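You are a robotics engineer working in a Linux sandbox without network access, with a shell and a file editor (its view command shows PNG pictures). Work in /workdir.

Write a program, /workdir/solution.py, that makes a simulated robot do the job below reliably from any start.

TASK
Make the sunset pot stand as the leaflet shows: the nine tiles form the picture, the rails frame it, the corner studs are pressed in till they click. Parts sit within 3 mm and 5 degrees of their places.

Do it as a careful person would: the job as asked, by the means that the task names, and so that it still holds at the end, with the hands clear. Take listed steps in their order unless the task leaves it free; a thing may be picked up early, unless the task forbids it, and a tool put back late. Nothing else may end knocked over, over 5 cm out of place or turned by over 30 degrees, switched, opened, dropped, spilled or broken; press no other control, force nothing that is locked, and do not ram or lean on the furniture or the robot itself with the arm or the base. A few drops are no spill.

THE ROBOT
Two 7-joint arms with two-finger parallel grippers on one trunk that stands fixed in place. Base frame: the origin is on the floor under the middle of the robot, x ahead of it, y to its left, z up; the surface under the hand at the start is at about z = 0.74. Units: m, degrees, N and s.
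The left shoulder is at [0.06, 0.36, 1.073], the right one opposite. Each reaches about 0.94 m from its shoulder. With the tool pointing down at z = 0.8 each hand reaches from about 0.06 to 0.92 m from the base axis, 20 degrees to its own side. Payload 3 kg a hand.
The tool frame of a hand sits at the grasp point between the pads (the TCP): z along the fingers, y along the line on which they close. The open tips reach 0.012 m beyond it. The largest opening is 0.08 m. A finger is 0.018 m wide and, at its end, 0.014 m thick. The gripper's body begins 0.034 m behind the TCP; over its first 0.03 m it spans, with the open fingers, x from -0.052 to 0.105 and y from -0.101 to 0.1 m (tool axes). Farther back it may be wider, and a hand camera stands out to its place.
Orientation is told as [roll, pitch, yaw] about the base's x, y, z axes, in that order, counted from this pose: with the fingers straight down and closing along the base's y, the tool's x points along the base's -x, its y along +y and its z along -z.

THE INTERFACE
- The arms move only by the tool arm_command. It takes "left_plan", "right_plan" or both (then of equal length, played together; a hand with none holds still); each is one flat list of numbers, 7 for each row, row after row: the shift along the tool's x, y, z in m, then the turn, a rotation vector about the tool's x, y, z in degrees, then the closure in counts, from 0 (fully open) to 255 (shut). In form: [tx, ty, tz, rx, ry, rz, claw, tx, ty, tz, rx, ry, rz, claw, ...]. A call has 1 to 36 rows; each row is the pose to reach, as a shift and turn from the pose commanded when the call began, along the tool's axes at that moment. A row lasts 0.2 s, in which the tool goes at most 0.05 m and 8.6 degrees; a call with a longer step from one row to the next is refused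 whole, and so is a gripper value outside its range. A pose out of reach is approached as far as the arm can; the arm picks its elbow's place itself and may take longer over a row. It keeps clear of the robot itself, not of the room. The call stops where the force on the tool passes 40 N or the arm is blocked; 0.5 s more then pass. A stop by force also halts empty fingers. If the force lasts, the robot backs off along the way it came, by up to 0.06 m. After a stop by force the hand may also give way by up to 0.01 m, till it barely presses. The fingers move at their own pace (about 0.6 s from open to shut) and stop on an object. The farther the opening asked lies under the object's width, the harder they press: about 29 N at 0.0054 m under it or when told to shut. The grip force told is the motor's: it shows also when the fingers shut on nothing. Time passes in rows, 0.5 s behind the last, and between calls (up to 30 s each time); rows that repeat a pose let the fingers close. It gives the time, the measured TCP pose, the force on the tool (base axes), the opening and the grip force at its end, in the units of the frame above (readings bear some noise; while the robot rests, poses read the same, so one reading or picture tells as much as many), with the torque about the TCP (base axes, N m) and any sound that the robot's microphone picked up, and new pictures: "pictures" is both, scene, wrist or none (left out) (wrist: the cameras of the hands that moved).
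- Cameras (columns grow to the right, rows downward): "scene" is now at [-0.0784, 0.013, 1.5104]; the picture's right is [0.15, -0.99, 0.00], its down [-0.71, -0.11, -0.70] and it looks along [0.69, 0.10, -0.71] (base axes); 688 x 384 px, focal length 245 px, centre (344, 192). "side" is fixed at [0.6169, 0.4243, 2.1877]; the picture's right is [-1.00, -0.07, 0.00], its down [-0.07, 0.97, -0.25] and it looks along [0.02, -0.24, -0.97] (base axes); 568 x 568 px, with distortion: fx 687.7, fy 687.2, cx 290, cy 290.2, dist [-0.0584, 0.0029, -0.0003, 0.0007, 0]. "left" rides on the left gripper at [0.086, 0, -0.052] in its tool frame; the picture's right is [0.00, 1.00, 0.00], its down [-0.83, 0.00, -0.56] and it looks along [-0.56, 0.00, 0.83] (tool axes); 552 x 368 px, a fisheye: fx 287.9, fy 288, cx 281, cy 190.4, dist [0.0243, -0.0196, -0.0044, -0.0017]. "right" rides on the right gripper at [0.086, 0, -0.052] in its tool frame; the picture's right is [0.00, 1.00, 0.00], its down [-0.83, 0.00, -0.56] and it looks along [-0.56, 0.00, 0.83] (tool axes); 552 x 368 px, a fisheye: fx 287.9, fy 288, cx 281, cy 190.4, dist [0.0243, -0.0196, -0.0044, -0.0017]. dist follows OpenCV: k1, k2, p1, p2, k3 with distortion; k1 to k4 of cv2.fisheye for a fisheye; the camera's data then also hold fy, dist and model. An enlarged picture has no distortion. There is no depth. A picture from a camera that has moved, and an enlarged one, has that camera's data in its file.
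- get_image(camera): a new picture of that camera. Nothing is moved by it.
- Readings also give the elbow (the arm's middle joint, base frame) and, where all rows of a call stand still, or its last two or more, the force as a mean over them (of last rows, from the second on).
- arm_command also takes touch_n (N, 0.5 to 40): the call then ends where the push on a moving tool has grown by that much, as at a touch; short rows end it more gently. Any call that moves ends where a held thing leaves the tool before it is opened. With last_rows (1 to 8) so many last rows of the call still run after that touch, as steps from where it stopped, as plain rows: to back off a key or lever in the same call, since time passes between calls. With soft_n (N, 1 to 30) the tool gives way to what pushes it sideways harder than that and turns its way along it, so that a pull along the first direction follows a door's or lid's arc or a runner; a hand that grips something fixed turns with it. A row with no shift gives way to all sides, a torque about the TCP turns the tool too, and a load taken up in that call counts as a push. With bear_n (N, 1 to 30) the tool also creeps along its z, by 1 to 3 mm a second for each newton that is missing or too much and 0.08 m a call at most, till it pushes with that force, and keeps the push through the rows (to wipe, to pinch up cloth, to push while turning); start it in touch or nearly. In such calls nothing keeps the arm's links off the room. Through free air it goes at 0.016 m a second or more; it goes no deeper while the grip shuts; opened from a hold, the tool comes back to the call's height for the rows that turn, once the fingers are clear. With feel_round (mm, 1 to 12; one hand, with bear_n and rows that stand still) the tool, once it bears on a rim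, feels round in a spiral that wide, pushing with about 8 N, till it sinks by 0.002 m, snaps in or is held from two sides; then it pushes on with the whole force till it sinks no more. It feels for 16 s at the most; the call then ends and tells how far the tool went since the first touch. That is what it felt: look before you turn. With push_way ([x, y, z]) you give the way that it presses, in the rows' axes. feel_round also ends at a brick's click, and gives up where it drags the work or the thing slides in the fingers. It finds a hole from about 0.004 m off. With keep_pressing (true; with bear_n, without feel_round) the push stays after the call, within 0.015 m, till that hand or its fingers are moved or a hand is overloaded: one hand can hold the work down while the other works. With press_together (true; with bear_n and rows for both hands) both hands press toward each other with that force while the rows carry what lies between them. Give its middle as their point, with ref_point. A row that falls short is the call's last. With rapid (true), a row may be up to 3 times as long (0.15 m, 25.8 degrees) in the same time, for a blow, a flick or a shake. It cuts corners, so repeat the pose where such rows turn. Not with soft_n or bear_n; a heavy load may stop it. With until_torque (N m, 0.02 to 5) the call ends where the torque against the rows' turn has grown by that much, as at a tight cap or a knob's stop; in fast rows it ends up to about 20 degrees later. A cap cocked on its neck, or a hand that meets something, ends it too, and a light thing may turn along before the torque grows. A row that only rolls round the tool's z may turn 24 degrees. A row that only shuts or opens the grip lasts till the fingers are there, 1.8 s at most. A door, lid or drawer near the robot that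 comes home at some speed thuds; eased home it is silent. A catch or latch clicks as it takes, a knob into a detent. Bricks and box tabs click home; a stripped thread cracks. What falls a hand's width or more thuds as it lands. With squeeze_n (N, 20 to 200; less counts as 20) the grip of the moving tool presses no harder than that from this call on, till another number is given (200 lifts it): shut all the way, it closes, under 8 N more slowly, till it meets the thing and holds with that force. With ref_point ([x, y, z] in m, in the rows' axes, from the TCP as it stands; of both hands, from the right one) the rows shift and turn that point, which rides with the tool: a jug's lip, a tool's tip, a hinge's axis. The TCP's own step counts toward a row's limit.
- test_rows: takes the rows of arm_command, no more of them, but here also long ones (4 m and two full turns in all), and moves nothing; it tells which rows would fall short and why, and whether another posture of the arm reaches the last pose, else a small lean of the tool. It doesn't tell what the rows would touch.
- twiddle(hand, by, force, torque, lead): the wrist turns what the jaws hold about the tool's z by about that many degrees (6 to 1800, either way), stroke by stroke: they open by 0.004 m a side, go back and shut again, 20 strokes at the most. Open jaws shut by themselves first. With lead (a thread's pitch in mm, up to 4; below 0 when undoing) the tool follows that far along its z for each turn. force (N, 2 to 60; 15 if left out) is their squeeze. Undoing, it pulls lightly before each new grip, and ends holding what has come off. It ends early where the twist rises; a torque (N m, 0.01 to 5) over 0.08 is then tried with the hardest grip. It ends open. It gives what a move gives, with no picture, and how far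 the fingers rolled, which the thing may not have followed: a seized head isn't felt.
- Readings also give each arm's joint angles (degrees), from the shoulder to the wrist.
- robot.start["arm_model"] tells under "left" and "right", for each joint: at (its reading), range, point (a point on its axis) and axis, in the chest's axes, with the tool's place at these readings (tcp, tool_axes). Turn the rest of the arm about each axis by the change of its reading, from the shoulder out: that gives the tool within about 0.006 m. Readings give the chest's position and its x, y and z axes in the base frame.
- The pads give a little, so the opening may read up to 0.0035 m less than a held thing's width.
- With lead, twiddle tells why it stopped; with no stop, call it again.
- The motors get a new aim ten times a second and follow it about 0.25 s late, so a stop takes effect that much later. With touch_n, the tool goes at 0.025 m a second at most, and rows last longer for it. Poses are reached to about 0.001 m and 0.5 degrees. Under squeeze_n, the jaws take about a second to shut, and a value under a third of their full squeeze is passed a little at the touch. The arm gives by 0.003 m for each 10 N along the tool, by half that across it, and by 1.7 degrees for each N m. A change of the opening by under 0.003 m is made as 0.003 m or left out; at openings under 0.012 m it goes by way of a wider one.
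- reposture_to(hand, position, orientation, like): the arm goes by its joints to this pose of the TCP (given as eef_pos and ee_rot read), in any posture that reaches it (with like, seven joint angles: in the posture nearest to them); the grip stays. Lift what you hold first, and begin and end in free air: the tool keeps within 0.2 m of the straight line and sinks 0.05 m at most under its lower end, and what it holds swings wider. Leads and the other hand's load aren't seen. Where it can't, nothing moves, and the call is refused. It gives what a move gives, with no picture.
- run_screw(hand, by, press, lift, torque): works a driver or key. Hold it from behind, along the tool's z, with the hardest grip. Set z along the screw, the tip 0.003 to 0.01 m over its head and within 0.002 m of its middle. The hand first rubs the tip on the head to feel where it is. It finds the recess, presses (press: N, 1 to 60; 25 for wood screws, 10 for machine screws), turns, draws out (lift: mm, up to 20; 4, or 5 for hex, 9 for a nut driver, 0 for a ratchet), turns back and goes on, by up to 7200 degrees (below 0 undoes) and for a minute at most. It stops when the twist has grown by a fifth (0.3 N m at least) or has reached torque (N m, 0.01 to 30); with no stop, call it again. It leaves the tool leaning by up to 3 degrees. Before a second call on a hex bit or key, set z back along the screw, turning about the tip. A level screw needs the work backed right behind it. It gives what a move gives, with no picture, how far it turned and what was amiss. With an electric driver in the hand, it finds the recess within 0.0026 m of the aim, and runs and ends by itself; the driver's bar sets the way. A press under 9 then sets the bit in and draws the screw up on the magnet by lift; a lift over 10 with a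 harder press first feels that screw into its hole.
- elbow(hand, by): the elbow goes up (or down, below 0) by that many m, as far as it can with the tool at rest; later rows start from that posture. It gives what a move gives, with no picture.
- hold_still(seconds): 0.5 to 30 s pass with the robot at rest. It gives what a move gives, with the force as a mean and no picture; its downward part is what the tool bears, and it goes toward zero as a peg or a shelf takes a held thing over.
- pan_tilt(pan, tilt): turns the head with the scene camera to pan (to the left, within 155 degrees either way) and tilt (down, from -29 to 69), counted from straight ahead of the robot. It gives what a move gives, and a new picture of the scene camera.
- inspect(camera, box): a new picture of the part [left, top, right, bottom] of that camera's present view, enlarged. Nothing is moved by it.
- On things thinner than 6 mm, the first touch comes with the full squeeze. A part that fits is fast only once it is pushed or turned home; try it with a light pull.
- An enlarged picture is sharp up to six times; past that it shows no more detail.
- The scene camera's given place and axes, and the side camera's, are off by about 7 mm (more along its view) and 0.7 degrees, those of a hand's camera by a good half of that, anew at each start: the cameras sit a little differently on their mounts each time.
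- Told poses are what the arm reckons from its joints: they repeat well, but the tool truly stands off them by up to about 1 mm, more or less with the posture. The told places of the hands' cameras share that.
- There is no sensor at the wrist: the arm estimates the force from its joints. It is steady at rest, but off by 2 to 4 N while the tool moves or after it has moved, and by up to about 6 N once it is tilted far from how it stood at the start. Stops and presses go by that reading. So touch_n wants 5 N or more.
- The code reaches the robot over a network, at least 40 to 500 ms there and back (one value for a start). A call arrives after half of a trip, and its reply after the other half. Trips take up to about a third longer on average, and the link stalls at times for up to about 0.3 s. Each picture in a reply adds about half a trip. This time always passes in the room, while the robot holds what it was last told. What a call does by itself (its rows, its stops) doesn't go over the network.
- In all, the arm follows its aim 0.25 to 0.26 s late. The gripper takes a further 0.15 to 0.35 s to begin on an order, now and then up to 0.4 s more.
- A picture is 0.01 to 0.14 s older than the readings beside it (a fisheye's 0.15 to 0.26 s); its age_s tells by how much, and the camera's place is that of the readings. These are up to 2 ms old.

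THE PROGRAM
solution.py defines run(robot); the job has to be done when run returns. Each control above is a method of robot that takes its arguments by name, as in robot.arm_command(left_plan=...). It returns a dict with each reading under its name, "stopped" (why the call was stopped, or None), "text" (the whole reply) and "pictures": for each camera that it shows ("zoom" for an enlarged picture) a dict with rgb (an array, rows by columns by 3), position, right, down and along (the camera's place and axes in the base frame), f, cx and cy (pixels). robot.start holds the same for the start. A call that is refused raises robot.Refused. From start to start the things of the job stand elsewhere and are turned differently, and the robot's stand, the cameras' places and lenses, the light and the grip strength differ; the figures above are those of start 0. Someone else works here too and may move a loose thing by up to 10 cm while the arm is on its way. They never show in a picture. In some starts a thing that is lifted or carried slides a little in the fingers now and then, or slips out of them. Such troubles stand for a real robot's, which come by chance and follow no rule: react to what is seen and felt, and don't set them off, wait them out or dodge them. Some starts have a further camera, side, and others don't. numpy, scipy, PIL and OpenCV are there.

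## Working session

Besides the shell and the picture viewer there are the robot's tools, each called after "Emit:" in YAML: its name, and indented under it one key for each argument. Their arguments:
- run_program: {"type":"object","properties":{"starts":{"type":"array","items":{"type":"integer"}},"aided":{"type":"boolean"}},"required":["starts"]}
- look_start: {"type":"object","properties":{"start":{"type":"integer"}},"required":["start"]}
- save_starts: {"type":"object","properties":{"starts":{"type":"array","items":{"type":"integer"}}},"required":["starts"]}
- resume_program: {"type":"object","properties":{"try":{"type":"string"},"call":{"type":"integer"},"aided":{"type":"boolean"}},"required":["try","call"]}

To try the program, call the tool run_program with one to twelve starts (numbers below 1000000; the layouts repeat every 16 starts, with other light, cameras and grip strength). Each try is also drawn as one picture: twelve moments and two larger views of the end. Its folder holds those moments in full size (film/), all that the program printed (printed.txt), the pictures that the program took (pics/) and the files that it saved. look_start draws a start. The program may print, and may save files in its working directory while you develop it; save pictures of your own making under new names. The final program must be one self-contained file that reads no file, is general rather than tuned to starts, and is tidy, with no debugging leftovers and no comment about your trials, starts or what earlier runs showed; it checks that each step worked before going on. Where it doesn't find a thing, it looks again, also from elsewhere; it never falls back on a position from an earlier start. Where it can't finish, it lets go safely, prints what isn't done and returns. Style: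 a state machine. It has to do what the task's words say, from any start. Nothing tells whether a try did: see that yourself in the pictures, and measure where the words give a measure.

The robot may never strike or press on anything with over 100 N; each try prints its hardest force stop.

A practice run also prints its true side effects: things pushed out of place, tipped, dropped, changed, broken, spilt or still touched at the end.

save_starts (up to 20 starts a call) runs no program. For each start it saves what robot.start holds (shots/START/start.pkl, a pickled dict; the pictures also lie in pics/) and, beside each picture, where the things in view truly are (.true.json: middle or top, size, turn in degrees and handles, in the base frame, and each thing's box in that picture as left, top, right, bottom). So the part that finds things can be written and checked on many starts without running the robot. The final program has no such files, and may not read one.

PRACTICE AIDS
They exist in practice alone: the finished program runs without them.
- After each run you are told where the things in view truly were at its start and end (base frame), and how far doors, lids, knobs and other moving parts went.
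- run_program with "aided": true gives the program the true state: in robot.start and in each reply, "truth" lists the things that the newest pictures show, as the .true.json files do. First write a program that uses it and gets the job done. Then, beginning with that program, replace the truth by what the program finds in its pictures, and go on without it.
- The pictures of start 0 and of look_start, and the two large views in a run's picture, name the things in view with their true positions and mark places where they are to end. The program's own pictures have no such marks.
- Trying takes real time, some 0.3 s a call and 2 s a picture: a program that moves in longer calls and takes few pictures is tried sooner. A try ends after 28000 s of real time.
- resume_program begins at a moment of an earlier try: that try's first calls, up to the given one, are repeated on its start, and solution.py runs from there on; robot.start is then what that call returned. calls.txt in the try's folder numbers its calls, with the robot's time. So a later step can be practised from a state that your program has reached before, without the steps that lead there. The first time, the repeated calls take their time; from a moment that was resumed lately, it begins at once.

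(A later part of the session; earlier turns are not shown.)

```bash
cd /workdir && cat src/50_bench* src/65*
```

```text
# --------------------------------------------------------------------------
# What lies where on the bench
# --------------------------------------------------------------------------

def resting(shape, pose, z):
    """The pose moved up or down till the shape stands on the height z."""
    return raised(pose, z - to_world(pose, shape.corners)[:, 2].min())


def along_sight(view, pose, z):
    """The pose moved along its line of sight till its middle is at the height z."""
    ray = pose[:3, 3] - view.eye
    return shifted(pose, ray * (z - pose[2, 3]) / ray[2])


class Bench:
    def __init__(self, table, board, leaflet, base):
        self.table, self.board, self.leaflet, self.base = table, board, leaflet, base
        self.loose = []
        self.built = {}   # place -> the part there, posed in the base's frame

    @property
    def board_z(self):
        return self.board[2, 3]

    def built_parts(self):
        return [part.at(self.base) for part in self.built.values()]

    def open_places(self):
        return [place for place in PLACES if place not in self.built]

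    def missing(self):
        """The kinds of which a part is unaccounted for."""
        known = [part.kind for part in [*self.loose, *self.built.values()]]
        return [kind for kind in KINDS if known.count(kind) < kind.count]

    def sort_out(self):
        """Count a tile as built once it lies in its place, and a tile or a rail as loose once it does not."""
        for place, part in list(self.built.items()):
            if part.kind is not STUDS and not place.filled_by(part.pose):
                self.loose.append(self.built.pop(place).at(self.base))
        for part, place in self.placed_tiles().items():
            self.build_in(place, part)

    def placed_tiles(self):
        return {part: place for place, part in product(self.open_places(), self.loose)
                if part.kind is TILES and place.takes(part) and place.filled_by(inverse(self.base) @ part.pose)}

    def build_in(self, place, part):
        self.loose.remove(part)
        self.built[place] = replace(part, pose=place.seat(inverse(self.base) @ part.pose))

    def room_outside(self, place):
        """From how far outside its place a part can be brought in."""
        outer = [box for other, part in self.built.items() if other.rank[0] > place.rank[0] for box in part.boxes]
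        return 0.0035 if separation(place.kind.shape.at(place.pose), outer) > 0.004 else 0.0

    def ground(self):
        return [self.table, self.leaflet.wall] + BOARD.at(self.board)

    def stand(self):
        return BASE.at(self.base) + [box for part in self.built_parts() for box in part.boxes]

    def solids(self, without=None):
        return self.ground() + self.stand() + [box for part in self.loose if part is not without for box in part.boxes]

    def skyline(self):
        """The height of the tallest thing on the table, the leaflet aside."""
        return max(box.corners()[:, 2].max() for box in self.solids() if box is not self.leaflet.wall)

    def screens(self, without=None):
        """The solids, made a little smaller, so that they hide only what is surely behind them."""
        return [box.grown(-0.001) for box in self.solids(without)]

    def heights(self, points):
        """The height of the table, the board or the stand under these points."""
        heights = np.full(len(points), self.board_z - BOARD_THICK)
        for box in BOARD.at(self.board) + self.stand():
            over = (abs(to_local(box.pose, points)[:, :2]) < box.half[:2]).all(1)
            heights[over] = np.maximum(heights[over], box.pose[2, 3] + box.half[2])
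        return heights

    def at_rest(self, shape, pose):
        """How a tile or a rail lies if it is laid down here: flat, or leaning on an edge."""
        flat = level(*pose[:3, 3], yaw_of(pose))
        half = shape.corners.max(0)
        underside = to_world(flat, list(product(*(np.linspace(-h, h, int(h / 0.0015)) for h in half[:2]), [0])))
        levers = np.c_[underside[:, :2] - flat[:2, 3], np.ones(len(underside))]
        *slope, z = linprog((0, 0, 1), -levers, -self.heights(underside), bounds=(None, None)).x
        up = unit(np.array([-slope[0], -slope[1], 1]))
        lean = unit(np.cross((0, 0, 1), up)) * np.degrees(np.arccos(min(up[2], 1)))
        return nudged(flat, (0, 0, z + half[2] * up[2] - flat[2, 3]), lean)

    def ways_to_lie(self, view, shape, rough):
        """The poses at rest that would appear about where the rough pose does."""
        seats = [level(*(self.base @ place.pose)[:3, 3], yaw_of(rough))
                 for place in self.open_places() if place.kind.shape is shape]
        starts = product((0, -0.008, 0.014, 0.024), ((0, 0), (0.005, 0), (-0.005, 0), (0, 0.005), (0, -0.005)))
        rests = [self.at_rest(shape, shifted(along_sight(view, rough, rough[2, 3] + rise), (*off, 0)))
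                 for rise, off in starts]
        ways = []
        for pose in seats + rests:
            seen = along_sight(view, rough, pose[2, 3])
            if apart(pose, seen)[0] < 0.009:
                pose[:3, 3] = seen[:3, 3]
                if not any(np.all(np.less(apart(pose, other), (0.004, 4))) for other in ways):
                    ways.append(pose)
        return ways

    def settled(self, view, shape, pose):
        """The pose moved along its line of sight till the shape touches what it lies on."""
        supports = [self.table] + BOARD.at(self.board) + self.stand()
        moves = (along_sight(view, pose, pose[2, 3] + rise) for rise in np.arange(0.006, -0.007, -0.0005))
        return next((moved for moved in moves if separation(shape.at(moved), supports) < 0), pose)

    def fit_lying(self, view, shape, rough, yaw):
        """Fits of a tile or a rail near a rough pose: lying as it should, or else leaning on something unknown."""
        others = [box.grown(-0.003) for box in self.ground() + self.stand()]
        fits = [fit_shape([view], shape, pose, freedom(0.003, yaw, 0, 1.5 * (tilt_of(pose) > 1)), others)
                for pose in self.ways_to_lie(view, shape, rough)]
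        if max((fit.share for fit in fits), default=0) < 0.6:
            fits.append(fit_shape([view], shape, rough, freedom(0.003, yaw, 0.002, yaw), others))
        return [replace(fit, pose=self.settled(view, shape, fit.pose)) if tilt_of(fit.pose) > 1 else fit for fit in fits]

    def tile_near(self, view, top, rough):
        found, centred = [], centred_on_paint(top, rough)
        for start in (rough, centred, centred @ level(0, 0, 0, 25), centred @ level(0, 0, 0, -25)):
            for fit in self.fit_lying(view, TILE, start, 8):
                likeness = self.leaflet.likeness(view, fit.pose)
                second, first = np.sort(likeness.ravel())[-2:]
                face, turns = np.unravel_index(likeness.argmax(), likeness.shape)
                if fit.share > 0.5 and first > 0.55 and first - second > 0.04:
                    found.append(Part(TILES, fit.pose @ level(0, 0, 0, 90 * turns), int(face), first + fit.merit))
            if found and best_of(found).quality > 1.6:
                break
        return best_of(found)

    def rail_near(self, view, rough):
        """The rail near a rough pose. Where only its sides fit, its ends are sought along them."""
        fits = self.fit_lying(view, RAIL, rough, 2.5)
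        sides = max(fits, key=lambda fit: fit.merit)
        if sides.share > 0.45 and not sides.passes(0.65):
            fits += [fit_shape([view], RAIL, sides.pose @ level(shift, 0, 0), freedom(0.003, 1))
                     for shift in np.linspace(-0.055, 0.055, 12)]
        parts = [Part(RAILS, fit.pose, quality=fit.merit) for fit in fits if fit.passes(0.5)]
        return best_of(part for part in parts if self.shows(view, part))

    def rails_in(self, view, top, free):
        """The rails in a view. Each is wiped out once it is found, so that its neighbours stand out."""
        brown, under = brownness(top, self.board) * free, view.on_level(view.project(top.points), TABLE_Z)
        for _ in range(2 * RAILS.count):
            rough = spot_rail(top, brown)
            if rough is None:
                return
            part = self.rail_near(view, rough)
            brown[(part.boxes if part else RAIL.at(rough))[0].grown(0.001).hides(view.eye, under)] = 0
            yield part

    def stud_near(self, view, top, rough):
        """The stud near a rough pose: on its stem, on its side or on its cap."""
        spot = along_sight(view, rough, top.points[0, 0, 2])[:3, 3]
        white = whiteness(top, self.board) * (norm(top.points - spot, axis=2) < 0.03)
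        others = [box.grown(-0.002) for box in self.ground() + self.stand()]
        around = 0.008 * np.array([(1, 1, 0), (1, -1, 0), (-1, 1, 0), (-1, -1, 0)])
        floors = self.board_z + np.array([0, -BOARD_THICK, BASE_HEIGHT + TILE_THICK])

        def overlap(pose):
            outline = np.zeros(white.shape, np.uint8)
            for box in STUD.at(pose):
                cells = (view.on_level(view.project(box.grown(-0.001).corners()), spot[2]) - top.points[0, 0]) / top.cell
                cv2.fillConvexPoly(outline, cv2.convexHull(np.int32(np.rint(cells[:, 1::-1]))), 1)
            return (outline * white).sum() / max(np.maximum(outline * top.seen, white).sum(), 1)

        def attempts(tilt, period, doubt):
            for yaw, z in product(range(0, period, 30), floors):
                pose = level(*spot, yaw) @ rigid(turn=(0, tilt, 0))
                pose = along_sight(view, pose, resting(STUD, pose, z)[2, 3])
                if (abs(self.heights(pose[:3, 3] + around) - z) < 0.003).any():
                    fit = fit_shape([view], STUD, pose, freedom(0.004, 10), others)
                    sunk = separation(STUD.at(fit.pose), others) < -0.001
                    borne = self.heights(fit.pose[:3, 3] + around / 4).max() > z - 0.003
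                    quality = (fit.share + fit.merit + overlap(fit.pose)) / 2 - doubt - 0.15 * (sunk or not borne)
                    yield Part(STUDS, fit.pose, quality=quality)

        found = *attempts(0, 90, 0), *attempts(STUD_LEAN, 360, 0.06), *attempts(180, 90, 0.12)
        return best_of(part for part in found if part.quality > 0.76)

    def sightings(self, view, kinds, hints):
        """The parts of these kinds that the view shows whole. Hints are further rough poses to try."""
        low, high = self.table.corners().min(0), self.table.corners().max(0)
        top = TopView(view, self.board_z + TILE_THICK, (low[0] - 0.04, min(high[0], 1.05)),
                      (low[1] - 0.04, min(high[1] + 0.04, 0.8)), 0.002)
        rails = [box for part in self.built_parts() if part.kind is RAILS for box in part.boxes]
        free = self.table.distance(top.points) < 0.03
        free &= ~hidden([self.leaflet.wall.grown(0.012), *rails], view.eye, top.points)
        paper = self.leaflet.wall.grown(0.004).hides(view.eye, view.on_level(view.project(top.points), TABLE_Z))
        faces = [face for k, face in enumerate(self.leaflet.faces) if k not in [place.face for place in self.built]]
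        for kind in kinds:
            if kind is TILES:
                parts = [self.tile_near(view, top, rough) for rough in (*spot_tiles(top, free, faces), *hints)]
            elif kind is RAILS:
                parts = [*self.rails_in(view, top, free), *(self.rail_near(view, rough) for rough in hints)]
            else:
                parts = [self.stud_near(view, top, rough) for rough in (*spot_studs(top, free & ~paper, self.board), *hints)]
            for part in filter(None, parts):
                built = [other for other in self.built_parts() if (other.kind, other.face) == (kind, part.face)]
                twin = any(apart(along_sight(view, part.pose, other.middle[2]), other.pose)[0] < 0.012 for other in built)
                if view.holds(view.project(part.surroundings(0))).all() and not twin:
                    yield part

    def take_stock(self, views, kinds, hints=()):
        """Renew the list of loose parts. One that is not seen is kept unless another sighting takes its place."""
        built = self.built_parts()
        seen = [part for view in views for part in self.sightings(view, kinds, hints)]
        seen.sort(key=lambda part: -part.quality)
        self.loose = [part for part in distinct(built + seen + self.loose) if part not in built]

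    def shows(self, view, part):
        """False if the view shows another face or turn of it in place of a tile, or the base's wood in place of a rail."""
        if part.kind is TILES:
            likeness = self.leaflet.likeness(view, part.pose)
            return likeness[part.face, 0] > likeness.max() - 0.08 or likeness.max() < 0.6
        if part.kind is RAILS and self.on_stand(part):
            line = np.linspace((-0.07, 0, 0), (0.07, 0, 0), 40)
            rim = np.vstack([to_world(self.base @ turn, 1.4 * line + (0, 0.1, 0)) for turn in QUARTER_TURNS])
            covers = [box.grown(0.001) for other in [part, *self.built_parts()] for box in other.boxes]
            wood = view.yellowness(rim[~hidden(covers, view.eye, rim)])
            return not view.yellowness(to_world(part.pose, line + (0, 0, RAIL_HALF))) > wood - 0.06
        return True

    def on_stand(self, part):
        return (abs(to_local(self.base, part.middle)[:2]) < BASE_HALF).all()

    def follow_part(self, view, part):
        """Measure a loose part anew. Tells whether it was found."""
        narrow = freedom(0.002, 2.5) if self.on_stand(part) else freedom(0.002, 2.5, 0.001, 1)
        fit = best_fit(view, part.kind.shape, part.pose, (narrow, freedom(0.005, 6, 0.002, 5)), self.screens(part))
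        found = fit.passes(0.55) and self.shows(view, replace(part, pose=fit.pose))
        if found:
            part.pose = fit.pose
        return found

    def follow_base(self, view, guess, rise=0.0):
        """Measure the base anew, by its own edges and those of the parts built in. Tells whether it was found."""
        stand = reduce(lambda shape, part: shape.joined(part.kind.shape, part.pose), self.built.values(), BASE)
        covers = [box.grown(0.001) for part in self.loose for box in part.boxes]
        fit = best_fit(view, stand, guess, (freedom(0.0015, 0.6, rise), freedom(0.005, 2, rise)), covers)
        if fit.passes(0.55):
            for part in filter(self.on_stand, self.loose):
                part.pose = fit.pose @ inverse(self.base) @ part.pose
            self.base = fit.pose
        return fit.passes(0.55)

    def follow_built(self, view, place):
        """Measure the part that was built in at this place. Tells whether it was found."""
        part = self.built[place]
        covers = [box.at(inverse(self.base)) for other in self.loose for box in other.boxes]
        covers += [box.grown(-0.0005) for other in [BASE, *self.built.values()] if other is not part for box in other.boxes]
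        freedoms = freedom(0.0007, 0.7), freedom(0.003, 3)
        fit = best_fit(view.within(self.base), part.kind.shape, place.seat(part.pose), freedoms, covers)
        found = fit.passes(0.58) and self.shows(view, replace(part, pose=self.base @ fit.pose))
        if found:
            part.pose = fit.pose
        return found

    def doubtful(self, view, places):
        """Those of the places at which the view does not show the part lying as it should."""
        return [place for place in places if not (self.follow_built(view, place) and place.filled_by(self.built[place].pose))]


def best_of(parts):
    return max(parts, key=lambda part: part.quality, default=None)


def distinct(parts):
    """The first sighting of each part, and no more parts than the kit has."""
    kept = []
    for part in parts:
        peers = [other for other in kept if other.kind is part.kind]
        twice = part.kind is TILES and any(other.face == part.face for other in peers)
        inside = separation(part.boxes, [box for other in kept for box in other.boxes]) < -0.005
        if not twice and not inside and len(peers) < part.kind.count:
            kept.append(part)
    return kept


# --------------------------------------------------------------------------
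# Where the cameras truly sit
# --------------------------------------------------------------------------

def base_corners(base, margin=0.01):
    return block(BASE_HALF + margin, BASE_HALF + margin, -BASE_HEIGHT, 0.012).at(base).corners()


def fit_bare_base(view, *guesses):
    """The bare base as a camera of unknown mount sees it."""
    fits = [fit_shape([view], BASE, guess, freedom(0.005, 0.8, 0.006, 0.6))
            for guess in (spot_empty_base(view), *guesses) if guess is not None]
    best = max(fits, key=lambda fit: fit.merit, default=None)
    if best is None or best.share < 0.55:
        raise Trouble("the base is not to be seen")
    return best.pose


def calibrate_hand(arm, base):
    """Find a hand camera's mount from three views of the base and of the fingers. Returns the base's pose."""
    arm.camera.mount, arm.skew = np.eye(4), np.zeros(3)
    sightings, finger_views = [], []
    for back, aside, height, yaw in ((0.09, 0.08, 0.18, 0), (0.04, 0.10, 0.16, -80), (0.07, 0.12, 0.18, -140)):
        arm.move(*arm.route(tool_pose(base[:3, 3] + (-back, aside * arm.side, height), yaw * arm.side)))
        view = arm.look(base_corners(base, 0.015))
        base = fit_bare_base(view, base)
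        sightings.append((view.pose @ inverse(LENS), inverse(view.pose) @ base))
        if len(finger_views) < 2:
            view = arm.look(np.vstack([box.grown(0.008).at(arm.pose).corners() for box in fingers(arm.gap)[::2]]))
            view.blockers = []
            finger_views.append(view)

    def unpack(values):
        mount, truth = rigid(values[:3] / 1000, values[3:6]), level(*base[:3, 3] + values[6:9] / 1000, values[9])
        return mount, truth, np.r_[values[10:], 0]

    def misfit(values, pads):
        mount, truth, skew = unpack(values)
        offs = [inverse(truth) @ nudged(tool, 0, skew) @ LENS @ mount @ seen for tool, seen in sightings]
        if pads is None:
            anchors = 600 * (truth[2, 3] - TABLE_Z - BOARD_THICK - BASE_HEIGHT), yaw_of(LENS @ mount @ inverse(LENS))
        else:
            anchors = *(8000 * (LENS @ mount @ pads)[:3, 3]), 3 * yaw_of(LENS @ mount @ pads)
        return np.concatenate([np.r_[1000 * off[:3, 3], 3 * turn_of(off)] for off in offs] + [anchors, skew])

    rough = least_squares(misfit, np.zeros(12), args=(None,))
    for view in finger_views:
        view.pose = LENS @ unpack(rough.x)[0]
    fit = fit_shape(finger_views, finger_marks(arm.gap), np.eye(4), freedom(0.0012, 0.5, 0.0012))
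    fine = least_squares(misfit, rough.x, args=(inverse(finger_views[0].pose) @ fit.pose,))
    DEBUG("calibrated", arm.name, fit.share, fit.pose[:3, 3] * 1000, yaw_of(fit.pose), fine.x[:6], fine.x[9:], abs(fine.fun).max())
    if fit.share < 0.5 or abs(fine.fun).max() > 1.5:
        raise Trouble(f"the views of the {arm.name} camera do not agree")
    arm.camera.mount, base, arm.skew = unpack(fine.x)
    return base


def calibrate_head(head, base):
    """Find the head camera's mount from its view of the base, whose pose is known."""
    head.mount = np.eye(4)
    view = head.look(base_corners(base, 0.035))
    head.mount = inverse(view.told) @ base @ inverse(fit_bare_base(view, base)) @ view.told
    distance, angle = apart(head.mount, np.eye(4))
    DEBUG("head", distance, angle)
    if distance > 0.04 or angle > 3.5:
        raise Trouble("the head camera does not see the base where the hands do")
```

```bash
cd /workdir && cat src/60_arms*
```

```text
# --------------------------------------------------------------------------
# The robot: its cameras and its arms
# --------------------------------------------------------------------------

class Trouble(Exception):
    """A step did not go as planned."""


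class Link:
    """The robot's controls, with the newest readings."""

    def __init__(self, robot):
        self.robot, self.readings = robot, dict(robot.start)
        self.clicked = False   # during the last call

    def call(self, control, **arguments):
        try:
            reply = getattr(self.robot, control)(**arguments)
        except self.robot.Refused as refusal:
            raise Trouble(f"{control} was refused: {refusal}") from refusal
        self.readings.update(reply)
        self.clicked = any(sound in str(reply.get("heard")) for sound in ("snap", "click"))
        return reply


class Camera:
    def __init__(self, link, name):
        self.link, self.name = link, name
        self.whole = link.call("get_image", camera=name)["pictures"][name]
        self.mount = np.eye(4)   # where the camera truly sits, from where it is told to

    def enlarge(self, box):
        return self.link.call("inspect", camera=self.name, box=[float(side) for side in box])["pictures"]["zoom"]

    def frame(self, told, points):
        """The part of the whole picture that holds these points."""
        local = to_local(told @ self.mount, points)
        flat = np.clip(local[:, :2] / np.maximum(local[:, 2:], 0.01), -0.8, 0.8)
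        if self.whole.get("model") == "fisheye":
            flat = unit(flat) * np.arctan(norm(flat, axis=1, keepdims=True))
        pixels = flat * self.whole["f"] + (self.whole["cx"], self.whole["cy"])
        size = np.array(self.whole["rgb"].shape[1::-1])
        return [*np.clip(pixels.min(0), 0, size - 20), *np.clip(pixels.max(0), 20, size)]


class Head(Camera):
    def __init__(self, link):
        super().__init__(link, "scene")
        self.cast = 1.0

    def aim(self, pan, tilt):
        self.whole = self.link.call("pan_tilt", pan=pan, tilt=tilt)["pictures"]["scene"]
        self.cast = colour_cast(self.whole["rgb"])

    def overview(self):
        return View(self.whole, self.mount, self.cast)

    def look(self, points):
        return View(self.enlarge(self.frame(told_pose(self.whole), points)), self.mount, self.cast)


class Arm:
    UPPER_ARM, FOREARM, WRIST_OFFSET, WRIST_LENGTH = 0.3266, 0.3928, 0.088, 0.207
    MOST_STRETCH, FULL_STRETCH, MOST_ROLL, LEAST_BEND = 0.7145, 0.718, 150.0, -15.0
    ROW_SHIFT, ROW_TURN, ROWS = 0.045, 8.0, 20
    ELBOW_UP = [-18, -24, 0, 155, 0, 50, -18]   # joint angles at rest

    def __init__(self, link, name, side):
        self.link, self.name, self.side = link, name, side
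        self.camera = Camera(link, name)
        self.shoulder = np.array([0.06, 0.36 * side, 1.073])
        self.rest = tool_pose((0.42, 0.48 * side, 1.0))
        self.skew = np.zeros(3)   # how the tool truly leans, from how it is told to
        self.opening = WIDEST_GAP
        self.load = None   # the part in the hand, posed in the tool's frame

    def reading(self, name):
        return self.link.readings[f"{self.name}_{name}"]

    @property
    def pose(self):
        turn = Rotation.from_euler("xyz", self.reading("ee_rot"), degrees=True).as_rotvec(degrees=True)
        return nudged(rigid(self.reading("eef_pos"), turn) @ DOWN, 0, self.skew)

    @property
    def gap(self):
        return self.reading("finger_gap")

    @property
    def swivel(self):
        """How far the elbow has wandered from the upright plane through the shoulder and the wrist."""
        reach = to_world(self.pose, (0, 0, -self.WRIST_LENGTH)) - self.shoulder
        return abs((self.reading("elbow") - self.shoulder) @ unit(np.cross(reach, (0, 0, 1))))

    def boxes(self, tool):
        return hand_boxes(tool, self.opening) + [box.at(tool) for box in (self.load.boxes if self.load else [])]

    def look(self, points):
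        view = View(self.camera.enlarge(self.camera.frame(self.pose @ LENS, points)))
        tool = nudged(view.told @ inverse(LENS), 0, self.skew)
        tool[:3, 3] = self.reading("eef_pos")
        view.pose = tool @ LENS @ self.camera.mount
        view.blockers = [box.grown(0.001).at(tool) for box in fingers(self.gap)]
        return view

    def middle_yaw(self, position):
        """The tool's yaw at which the last joint is in the middle of its range."""
        ahead, left = position[:2] - self.shoulder[:2]
        return np.degrees(np.arctan2(left, ahead)) - 45 * self.side

    def posture(self, tool):
        """The wrist's distance from the shoulder, its bend, and its roll from the middle of its range."""
        axis = tool[:3, 2]
        wrist = tool[:3, 3] - self.WRIST_LENGTH * axis - self.shoulder
        wrist -= self.WRIST_OFFSET * unit(wrist - (wrist @ axis) * axis)
        stretch = norm(wrist)
        fold = np.arccos(min((self.FOREARM ** 2 + stretch ** 2 - self.UPPER_ARM ** 2) / (2 * self.FOREARM * stretch), 1))
        forearm_dip = np.degrees(fold - np.arcsin(wrist[2] / stretch)) + 12
        tool_dip = np.degrees(np.arctan2(-axis[2], axis[:2] @ unit(wrist[:2])))
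        yaw = yaw_of(rigid(turn=(*-lean_of(tool), 0)) @ tool @ DOWN)
        return stretch, tool_dip - forearm_dip, wrap(yaw - self.middle_yaw(wrist + self.shoulder))

    def strain(self, tool):
        """How near this pose is to the arm's limits: 0 well within them, infinite beyond."""
        stretch, bend, roll = self.posture(tool)
        slack = np.array([(self.MOST_STRETCH - stretch) / 0.01, (bend - self.LEAST_BEND) / 25,
                          (self.MOST_ROLL - abs(roll)) / 20])
        return np.maximum(1 - slack, 0).sum() if slack.min() >= 0 else np.inf

    def rows(self, poses):
        start, claw = inverse(self.pose), round(255 * np.clip(1 - self.opening / WIDEST_GAP, 0, 1))
        steps = [start @ pose for pose in poses]
        return {f"{self.name}_plan": [float(value) for step in steps for value in (*step[:3, 3], *turn_of(step), claw)]}

    def move(self, *targets, pace=1.0, touch=None):
        """Go straight through the targets. Tells whether a touch of this many newtons ended it early."""
        poses = []
        for start, end in zip((self.pose,) + targets, targets):
            count = int(max(np.divide(apart(start, end), (self.ROW_SHIFT * pace, self.ROW_TURN)))) + 1
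            poses += [between(start, end, (k + 1) / count) for k in range(count)]
        poses.append(poses[-1])
        for first in range(0, len(poses), self.ROWS):
            options = {"touch_n": touch} if touch else {}
            stopped = self.link.call("arm_command", **self.rows(poses[first:first + self.ROWS]), **options)["stopped"]
            if self.load and not self.holds(self.load.kind.width):
                name, self.load = self.load.kind.name, None
                raise Trouble(f"the {name} left the fingers")
            if stopped and touch:
                return True
            if stopped:
                raise Trouble(f"the {self.name} arm was stopped: {stopped}")
        distance, angle = apart(self.pose, targets[-1])
        if distance > 0.008 or angle > 4:
            raise Trouble(f"the {self.name} arm fell short")
        return False

    def settle(self, target, within):
        """Repeat a small move till the load is off by less than this along the tool's axes, or something resists."""
        points = self.load.surroundings(0) if self.load else np.zeros((1, 3))
        force = np.array(self.reading("force"))
        for _ in range(6):
            off = abs(to_world(inverse(target) @ self.pose, points) - points).max(0)
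            if (off < within).all() or norm(self.reading("force") - force) > 3.5:
                break
            self.move(target)

    def raise_elbow(self):
        self.link.call("reposture_to", hand=self.name, position=self.rest[:3, 3].tolist(), orientation=[0, 0, 0],
                       like=self.ELBOW_UP)

    def press(self, force, *poses, **options):
        """Bear straight down with this force, through these poses. Tells whether something clicked."""
        down = [float(value) for value in -self.pose[2, :3]]
        reply = self.link.call("arm_command", **self.rows([self.pose] * 4 + list(poses)), bear_n=force, push_way=down,
                               **options)
        DEBUG("press", self.reading("eef_pos"), self.reading("force"), reply.get("heard"))
        return self.link.clicked

    def withdraw(self):
        """Go up out of a press. The first step is long, since the arm's aim lies deep in what it pressed."""
        self.link.call("arm_command", **self.rows([raised(self.pose, height) for height in (0.016, 0.028, 0.04)]))

    def set_gap(self, gap):
        self.opening = gap
        self.link.call("arm_command", **self.rows([self.pose] * 2))

    def holds(self, width):
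        return -0.004 < self.gap - width < 0.004

    def grip(self, width):
        """Shut on something this wide. Tells whether it is there."""
        self.set_gap(max(width - 0.008, 0))
        return self.holds(width)

    def route(self, target, floor=TABLE_Z + 0.08, wall=()):
        """Waypoints to the target: above the floor, clear of the wall, within reach and the wrist's range."""
        ends = []
        for tool in (self.pose, target):
            middle = self.middle_yaw(tool[:3, 3])
            yaw = yaw_of(rigid(turn=(*-lean_of(tool), 0)) @ tool @ DOWN)
            ends.append([*tool[:3, 3], middle + wrap(yaw - middle), *lean_of(tool)])
        change = np.subtract(*ends)
        count = int(max(norm(change[:3]) / 0.04, norm(change[3:]) / 7)) + 2
        waypoints = []
        for x, y, z, yaw, *lean in np.linspace(*ends, count):
            tool = tool_pose((x, y, z), yaw, lean)
            tool = raised(tool, max(floor - min(box.corners()[:, 2].min() for box in self.boxes(tool)), 0))
            for _ in range(30 if 0 < len(waypoints) < count - 1 else 0):
                if self.posture(tool)[0] < self.MOST_STRETCH and separation(self.boxes(tool), wall) > 0.015:
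                    break
                tool = shifted(tool, 0.005 * unit((self.shoulder - tool[:3, 3]) * (1, 1, 0)))
            waypoints.append(tool)
        return waypoints + [target]
```

```bash
cd /workdir && cat src/70_*
```

```text
# --------------------------------------------------------------------------
# Choosing how to take a part and where to set it down
# --------------------------------------------------------------------------

@dataclass(eq=False)
class Grasp:
    tool: np.ndarray   # in the part's frame
    depth: float       # of the fingertips under the part's top
    cost: float
    square: bool       # upright and central enough to fit the part into the stand


def pitched_tool(pitch, tip_z):
    """The tool over the origin, pitched about the line on which the fingers close, with its tips at this height."""
    tool = rigid(turn=(0, pitch, 0)) @ DOWN
    pad = fingers(0)[0].at(tool).corners()
    return shifted(tool, (-pad[:, 0].mean(), 0, tip_z - pad[:, 2].min()))


def make_grasps(kind, yaws, pitches, offsets, depths, square):
    length, _, top = kind.half
    grasps = []
    for pitch, offset, depth in product({*pitches, *np.negative(pitches)}, {*offsets, *np.negative(offsets)}, depths):
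        tool = shifted(pitched_tool(pitch, top - depth), (offset, 0, 0))
        cost = (pitch / 25) ** 2 + 3 * (offset / length) ** 2 + (1 + abs(pitch) / 10) * (1 - depth / max(depths))
        if separation([box.at(tool) for box in HAND_BODY], kind.shape.boxes) > 0.004:
            grasps += [Grasp(level(0, 0, 0, yaw) @ tool, depth, cost, square(abs(pitch), abs(offset))) for yaw in yaws]
    return sorted(grasps, key=lambda grasp: grasp.cost)


GRASPS = {
    TILES: make_grasps(TILES, (0, 90, 180, 270), (0, 12, 24, 36, 48), (0, 0.009, 0.018), (0.0045, 0.0065, 0.0085),
                       lambda pitch, offset: pitch <= 12 and offset <= 0.009),
    RAILS: make_grasps(RAILS, (0, 180), (0, 12, 24, 36, 46), (0, 0.01, 0.02, 0.04, 0.065), (0.004, 0.008, 0.013),
                       lambda pitch, offset: pitch == 0 and offset <= 0.02),
    STUDS: make_grasps(STUDS, (0, 90, 180, 270), (0, 12, 24, 36, 48, 126), (0, 0.005), (0.0075, 0.013),
                       lambda pitch, offset: pitch <= 12 and offset == 0)}

# How far over its place a part may be let go, where the fingers have no room beside it.
MOST_DROP = {TILES: 0.0056, RAILS: 0.003, STUDS: 0.0}
TIP_ROOM = 0.0007


@dataclass
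class Errand:
    """One move of a part: to a place in the stand or, with no place, to a free spot."""
    arm: Arm
    part: Part
    grasp: Grasp
    opening: float
    cost: float
    goal: np.ndarray = None
    place: Place = None
    manner: str = "carry"   # or "swing" between the jaws, or "drag" or "press" with the fingertips on its top
    stroke: tuple = None    # the tool's pose and the opening at the end of a swing

    @property
    def tool(self):
        return self.part.pose @ self.grasp.tool


def cheapest(errands):
    return min(filter(None, errands), key=lambda errand: errand.cost, default=None)


class Planner:
    def __init__(self, bench, arms):
        self.bench, self.arms = bench, arms
        self.failures = []   # the manner and the tool's pose of errands that went wrong

    def doubt(self, manner, tool):
        """A cost for trying again what has gone wrong."""
        offs = [apart(tool, pose) for failed, pose in self.failures if failed == manner]
        return sum(distance < 0.012 and (angle < 10 or manner != "carry") for distance, angle in offs)

    @staticmethod
    def near(boxes, pose):
        return [box for box in boxes if box.distance(pose[:3, 3]) < 0.2]

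    @staticmethod
    def room(tool, kind, solids):
        """The widest useful opening at which the hand fits here, with a cost for tightness."""
        if separation([box.at(tool) for box in HAND_BODY], solids) < 0.005:
            return None
        for play, spare, cost in ((0.007, 0.003, 0), (0.004, 0.002, 0.5), (0.0025, 0.001, 1.5)):
            reach = [box.grown((spare, spare, 0)).at(tool) for box in fingers(kind.width + 2 * play)]
            if separation(reach, solids) > TIP_ROOM - spare * np.sin(np.radians(norm(lean_of(tool)))):
                return kind.width + 2 * play, cost
        return None

    def picks(self, part, solids, square=False):
        """The ways to take the part as it lies, best first."""
        solids, found = self.near(solids, part.pose), []
        for grasp in GRASPS[part.kind]:
            tool = part.pose @ grasp.tool
            if square > grasp.square or norm(lean_of(tool)) > 56 or abs(tool[2, 1]) > 0.35:
                continue
            strains = {arm: arm.strain(tool) for arm in self.arms}
            room = min(strains.values()) < np.inf and self.room(tool, part.kind, solids)
            if room:
                cost = grasp.cost + room[1] + self.doubt("carry", tool)
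                found += [Errand(arm, part, grasp, room[0], cost + strain) for arm, strain in strains.items()
                          if strain < np.inf]
        return sorted(found, key=lambda errand: errand.cost)

    def drop(self, tool, kind, solids, slack=0.0):
        """How far above this pose the hand has to let go, or None if that is too far."""
        for height in np.arange(0, MOST_DROP[kind] + slack + 1e-6, 0.0004):
            if separation(hand_boxes(raised(tool, height), kind.width + 0.007), solids) > TIP_ROOM:
                return height
        return None

    def fitting(self, part, place, solids):
        """The best way to carry the part straight to its place."""
        best, goal = None, self.bench.base @ place.pose
        around = self.near(solids, goal)
        for pick, alike in product(self.picks(part, solids, square=True), part.kind.alike):
            tool = goal @ alike @ pick.grasp.tool
            if best and pick.cost >= best.cost:
                break
            cost = pick.cost + pick.arm.strain(tool) if tilt_of(alike) < 1 else np.inf
            drop = self.drop(tool, part.kind, around) if cost < np.inf else None
            if drop is not None:
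                roll = pick.arm.posture(tool)[2] - pick.arm.posture(pick.tool)[2]
                cost += 300 * drop + abs(roll) / 600 + 0.5 * abs(part.middle[1] - pick.arm.shoulder[1])
                if not best or cost < best.cost:
                    best = replace(pick, cost=cost, goal=goal @ alike, place=place)
        return best

    def free_spots(self, part, solids, wish, tilt=0.0):
        """Poses on the board where the part could lie with room round it, the most wished first."""
        reach = BOARD_HALF - part.kind.width / 2 - 0.006
        grid = product(np.linspace(-reach[0], reach[0], 15), np.linspace(-reach[1], reach[1], 38), [0])
        standing = [box for box in solids if box.corners()[:, 2].max() > self.bench.board_z + 0.002]
        for point in sorted(to_world(self.bench.board, list(grid)), key=wish):
            if clearance(standing, point[None] + (0, 0, 0.003)) < part.kind.width / 2 + 0.012:
                continue
            for yaw in range(0, 360, 30):
                pose = resting(part.kind.shape, level(*point, yaw) @ rigid(turn=(0, tilt, 0)), point[2])
                on_board = (abs(to_local(self.bench.board, to_world(pose, part.kind.shape.corners)))[:, :2] < BOARD_HALF).all()
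                if on_board and separation(part.kind.shape.at(pose), standing) > 0.012:
                    yield pose

    def setting_down(self, part, solids, spots, worth, patience=40):
        """The best way to carry the part to one of these spots; worth gives the cost of going on from there."""
        picks, best, tried = self.picks(part, solids)[:24], None, 0
        for spot in spots if picks else ():
            around, options = self.near(solids, spot), []
            for pick in picks:
                tool = spot @ pick.grasp.tool
                strain = pick.arm.strain(tool) if norm(lean_of(tool)) < 56 else np.inf
                room = strain < np.inf and self.room(tool, part.kind, around)
                if room:
                    cost = pick.cost + strain + room[1] + apart(spot, part.pose)[1] / 200
                    options.append(replace(pick, goal=spot, cost=cost))
                    break
            for option in options:
                option.cost += worth(replace(part, pose=spot))
                best = option if option.cost < (best.cost if best else np.inf) else best
                tried += 1 if best else 0.1
            if tried > patience:
                break
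        return best

    def presses(self, part, solids):
        """The ways to lay the fingertips on the part's top."""
        half = part.kind.half
        for arm, pitch, back, flip in product(self.arms, (0, 20, 32, 44), (0, 0.012, 0.024), (0, 180)):
            outward = unit((part.middle - arm.shoulder) * (1, 1, 0))
            spot = *np.clip(-back * outward @ part.pose[:3, :2], 0.007 - half[:2], half[:2] - 0.007), half[2]
            yaw = np.degrees(np.arctan2(outward[1], outward[0])) if pitch else yaw_of(part.pose) + 90
            tool = tool_pose((0, 0, 0), yaw + flip, pitch * np.cross(outward, (0, 0, 1))[:2])
            tip = to_world(tool, (-PAD_HALF * np.sign(round(tool[2, 0], 3)), 0, TIP))
            tool = shifted(tool, to_world(part.pose, spot) - tip)
            opening = 0 if pitch else half[0] / 2
            cost = arm.strain(tool) + pitch / 30 + 40 * back + (0 if pitch else tilt_of(part.pose) / 4)
            body = [box.at(tool) for box in HAND_BODY]
            if cost < np.inf and separation(body, solids + part.boxes) > 0.012:
                yield Errand(arm, part, Grasp(inverse(part.pose) @ tool, 0, 0, False), opening, cost, manner="drag")

    def dragging(self, part, solids, goals):
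        """The best way to drag the part to one of these goals, each given with a cost."""
        best, presses = None, list(self.presses(part, solids))
        for (goal, worth), press in product(goals, presses):
            tool = slide(part.pose, goal) @ press.tool
            cost = press.cost + worth + press.arm.strain(tool) + self.doubt("drag", press.tool)
            if cost < (best.cost if best else np.inf) and separation([box.at(tool) for box in HAND_BODY], solids) > 0.012:
                best = replace(press, goal=goal, cost=cost)
        return best

    def drawing_near(self, part, solids):
        """A drag that brings a part from the edge of the arms' reach to where it can be taken."""
        neighbours = [box for other in self.bench.loose if other is not part for box in other.boxes] + self.bench.stand()
        goals, as_it_lies = [], min((pick.cost for pick in self.picks(part, solids)), default=np.inf)
        for heading in (180, 150, 210):
            for distance in np.arange(0.01, 0.075, 0.01):
                shift = to_world(level(0, 0, 0, heading), (distance, 0, 0))
                goal = self.bench.at_rest(part.kind.shape, shifted(part.pose, shift))
                if separation(part.kind.shape.at(goal), neighbours) < 0.003 or goal[2, 3] > part.middle[2] + 0.007:
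                    break
                if tilt_of(goal) < 1 and tilt_of(self.bench.at_rest(part.kind.shape, shifted(goal, (0.008, 0, 0)))) < 1:
                    pick = cheapest(self.picks(replace(part, pose=goal), solids))
                    if pick and pick.cost < as_it_lies - 1:
                        goals.append((goal, pick.cost + 10 * distance + abs(heading - 180) / 100))
        return self.dragging(part, solids, goals)

    def clearing_leaflet(self, part, solids):
        """A drag of a rail along its length, if it lies too near to the leaflet to be swung."""
        for shift in sorted(0.03 * np.arange(-4, 5), key=abs):
            goal = part.pose @ level(shift, 0, 0)
            boxes = RAIL.at(raised(goal, 0.003))
            on_table = self.bench.table.distance(boxes[0].corners()).max() < 0.025
            if on_table and separation(boxes, solids) > 0 and separation(boxes, [self.bench.leaflet.wall]) > 0.042:
                return self.dragging(part, solids, [(goal, 0)]) if shift else None
        return None

    def swinging(self, part, solids):
        """A stroke that turns a far rail toward the line of the arm, so that a leaning hand can take its end."""
        depth, errands = 0.0055, []

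        def straddle(skew):
            """The opening at which jaws that stand askew touch the rail, and how far apart along it they do."""
            secant, slope = 1 / np.cos(np.radians(skew)), abs(np.tan(np.radians(skew)))
            return 2 * (RAIL_HALF * secant + depth * slope), 2 * (RAIL_HALF * slope + depth * secant)

        for arm, turn, skew, swing, pitch, pivot in product(
                self.arms, RAILS.alike, (30, 45, 60, 66), (10, 17, 25), (30, 38, 45), (-0.015, 0, 0.012, 0.024)):
            end = part.pose @ turn @ level(-RAIL_HALF_LENGTH, 0, 0)
            ahead, left, _ = -to_local(end, arm.shoulder)
            if not swing < abs(np.degrees(np.arctan2(left, ahead))) < 110:
                continue
            skew, swing = np.copysign((skew, swing), left)
            swung = end @ level(pivot, 0, 0, swing) @ level(-pivot, 0, 0)
            (wide, long), (narrow, short) = straddle(skew), straddle(skew - swing)
            jaws = pitched_tool(-pitch, RAIL_HALF - depth) @ QUARTER_TURNS[2]
            first = end @ level(0.008 + long / 2, 0, 0, skew) @ jaws
            last = swung @ level(0.008 + long - short / 2, 0, 0, skew - swing) @ jaws
            goal, opening = swung @ inverse(end) @ part.pose, wide + 0.012
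            cost = arm.strain(first) + arm.strain(last) + self.doubt("swing", first) + (abs(skew) - 20 * abs(swing)) / 100
            if (cost < np.inf and separation(RAIL.at(raised(goal, 0.003)), solids) > 0
                    and separation(hand_boxes(first, opening) + hand_boxes(last, opening), solids) > 0):
                grasp = Grasp(inverse(part.pose) @ first, depth, 0, False)
                errands.append(Errand(arm, part, grasp, opening, cost, goal, manner="swing", stroke=(last, narrow)))
        return cheapest(errands)

    def pressing(self, part, place):
        """The handiest way to press on a part that lies in its place."""
        def cost(press):
            distance, angle = apart(press.arm.pose, press.tool)
            return press.cost + 2 * distance + angle / 400 + self.doubt("press", press.tool)

        presses = self.presses(part, self.bench.solids(part))
        return cheapest(replace(press, manner="press", place=place, cost=cost(press) - 2) for press in presses)

    def direct(self, place, parts):
        """The best single move that fills the place."""
        errands = []
        for part in filter(place.takes, parts):
            solids, lying = self.bench.solids(part), inverse(self.bench.base) @ part.pose
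            distance, angle = apart(place.seat(lying), lying)
            errands.append(self.fitting(part, place, solids))
            if part.kind is not TILES and place.filled_by(lying):
                errands.append(self.pressing(part, place))
            elif part.kind is not STUDS and distance < 0.012 and angle < 20:
                errands.append(self.dragging(part, solids, [(self.bench.base @ place.seat(lying), 0)]))
        return cheapest(errand and replace(errand, place=place) for errand in errands)

    def relay(self, place):
        """A move that brings a part to where it can be taken for the place."""
        target = (self.bench.base @ place.pose)[:3, 3]
        for part in sorted(filter(place.takes, self.bench.loose), key=lambda part: norm(part.middle - target)):
            solids = self.bench.solids(part)

            def worth(moved):
                onward = self.fitting(moved, place, solids)
                return onward.cost if onward else np.inf

            def wish(point):
                return norm(point - target) + 0.5 * norm(point - part.middle) + 0.3 * point[0]

            errand = self.setting_down(part, solids, self.free_spots(part, solids, wish), worth)
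            if part.kind is not STUDS and (not errand or errand.grasp.cost > 2):
                errand = self.drawing_near(part, solids) or errand
            if part.kind is RAILS and not errand and not self.picks(part, self.bench.ground()):
                errand = self.clearing_leaflet(part, solids) or self.swinging(part, solids)
            if part.kind is STUDS and not errand and tilt_of(part.pose) > 100:
                errand = self.setting_down(part, solids, self.free_spots(part, solids, wish, STUD_LEAN), lambda moved: 0)
            if errand:
                return errand
        return None

    def removal(self, part, site):
        """A carry that takes the part off the site, to where it is easy to take again."""
        solids = self.bench.solids(part)

        def worth(moved):
            return min((pick.cost for pick in self.picks(moved, solids + site, square=True)), default=8.0)

        def wish(point):
            return norm(point - part.middle) + 2 * max(point[0] - 0.78, 0) + 2 * max(0.17 - abs(point[1]), 0)

        return self.setting_down(part, solids, self.free_spots(part, solids + site, wish), worth)

    def unloading(self, arm):
        """Where the hand can set down what it holds, however that sits in the fingers."""
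        solids, grasp = self.bench.solids(), Grasp(inverse(arm.load.pose), 0, 0, False)
        for tilt in (0, STUD_LEAN) if arm.load.kind is STUDS else (0,):
            for spot in self.free_spots(arm.load, solids, lambda point: norm(point - arm.pose[:3, 3]) + 0.5 * point[0], tilt):
                tool = raised(spot @ grasp.tool, 0.002)
                if arm.strain(tool) < 1 and self.room(tool, arm.load.kind, solids):
                    return Errand(arm, arm.load.at(arm.pose), grasp, arm.opening, 0, spot)
        return None
```

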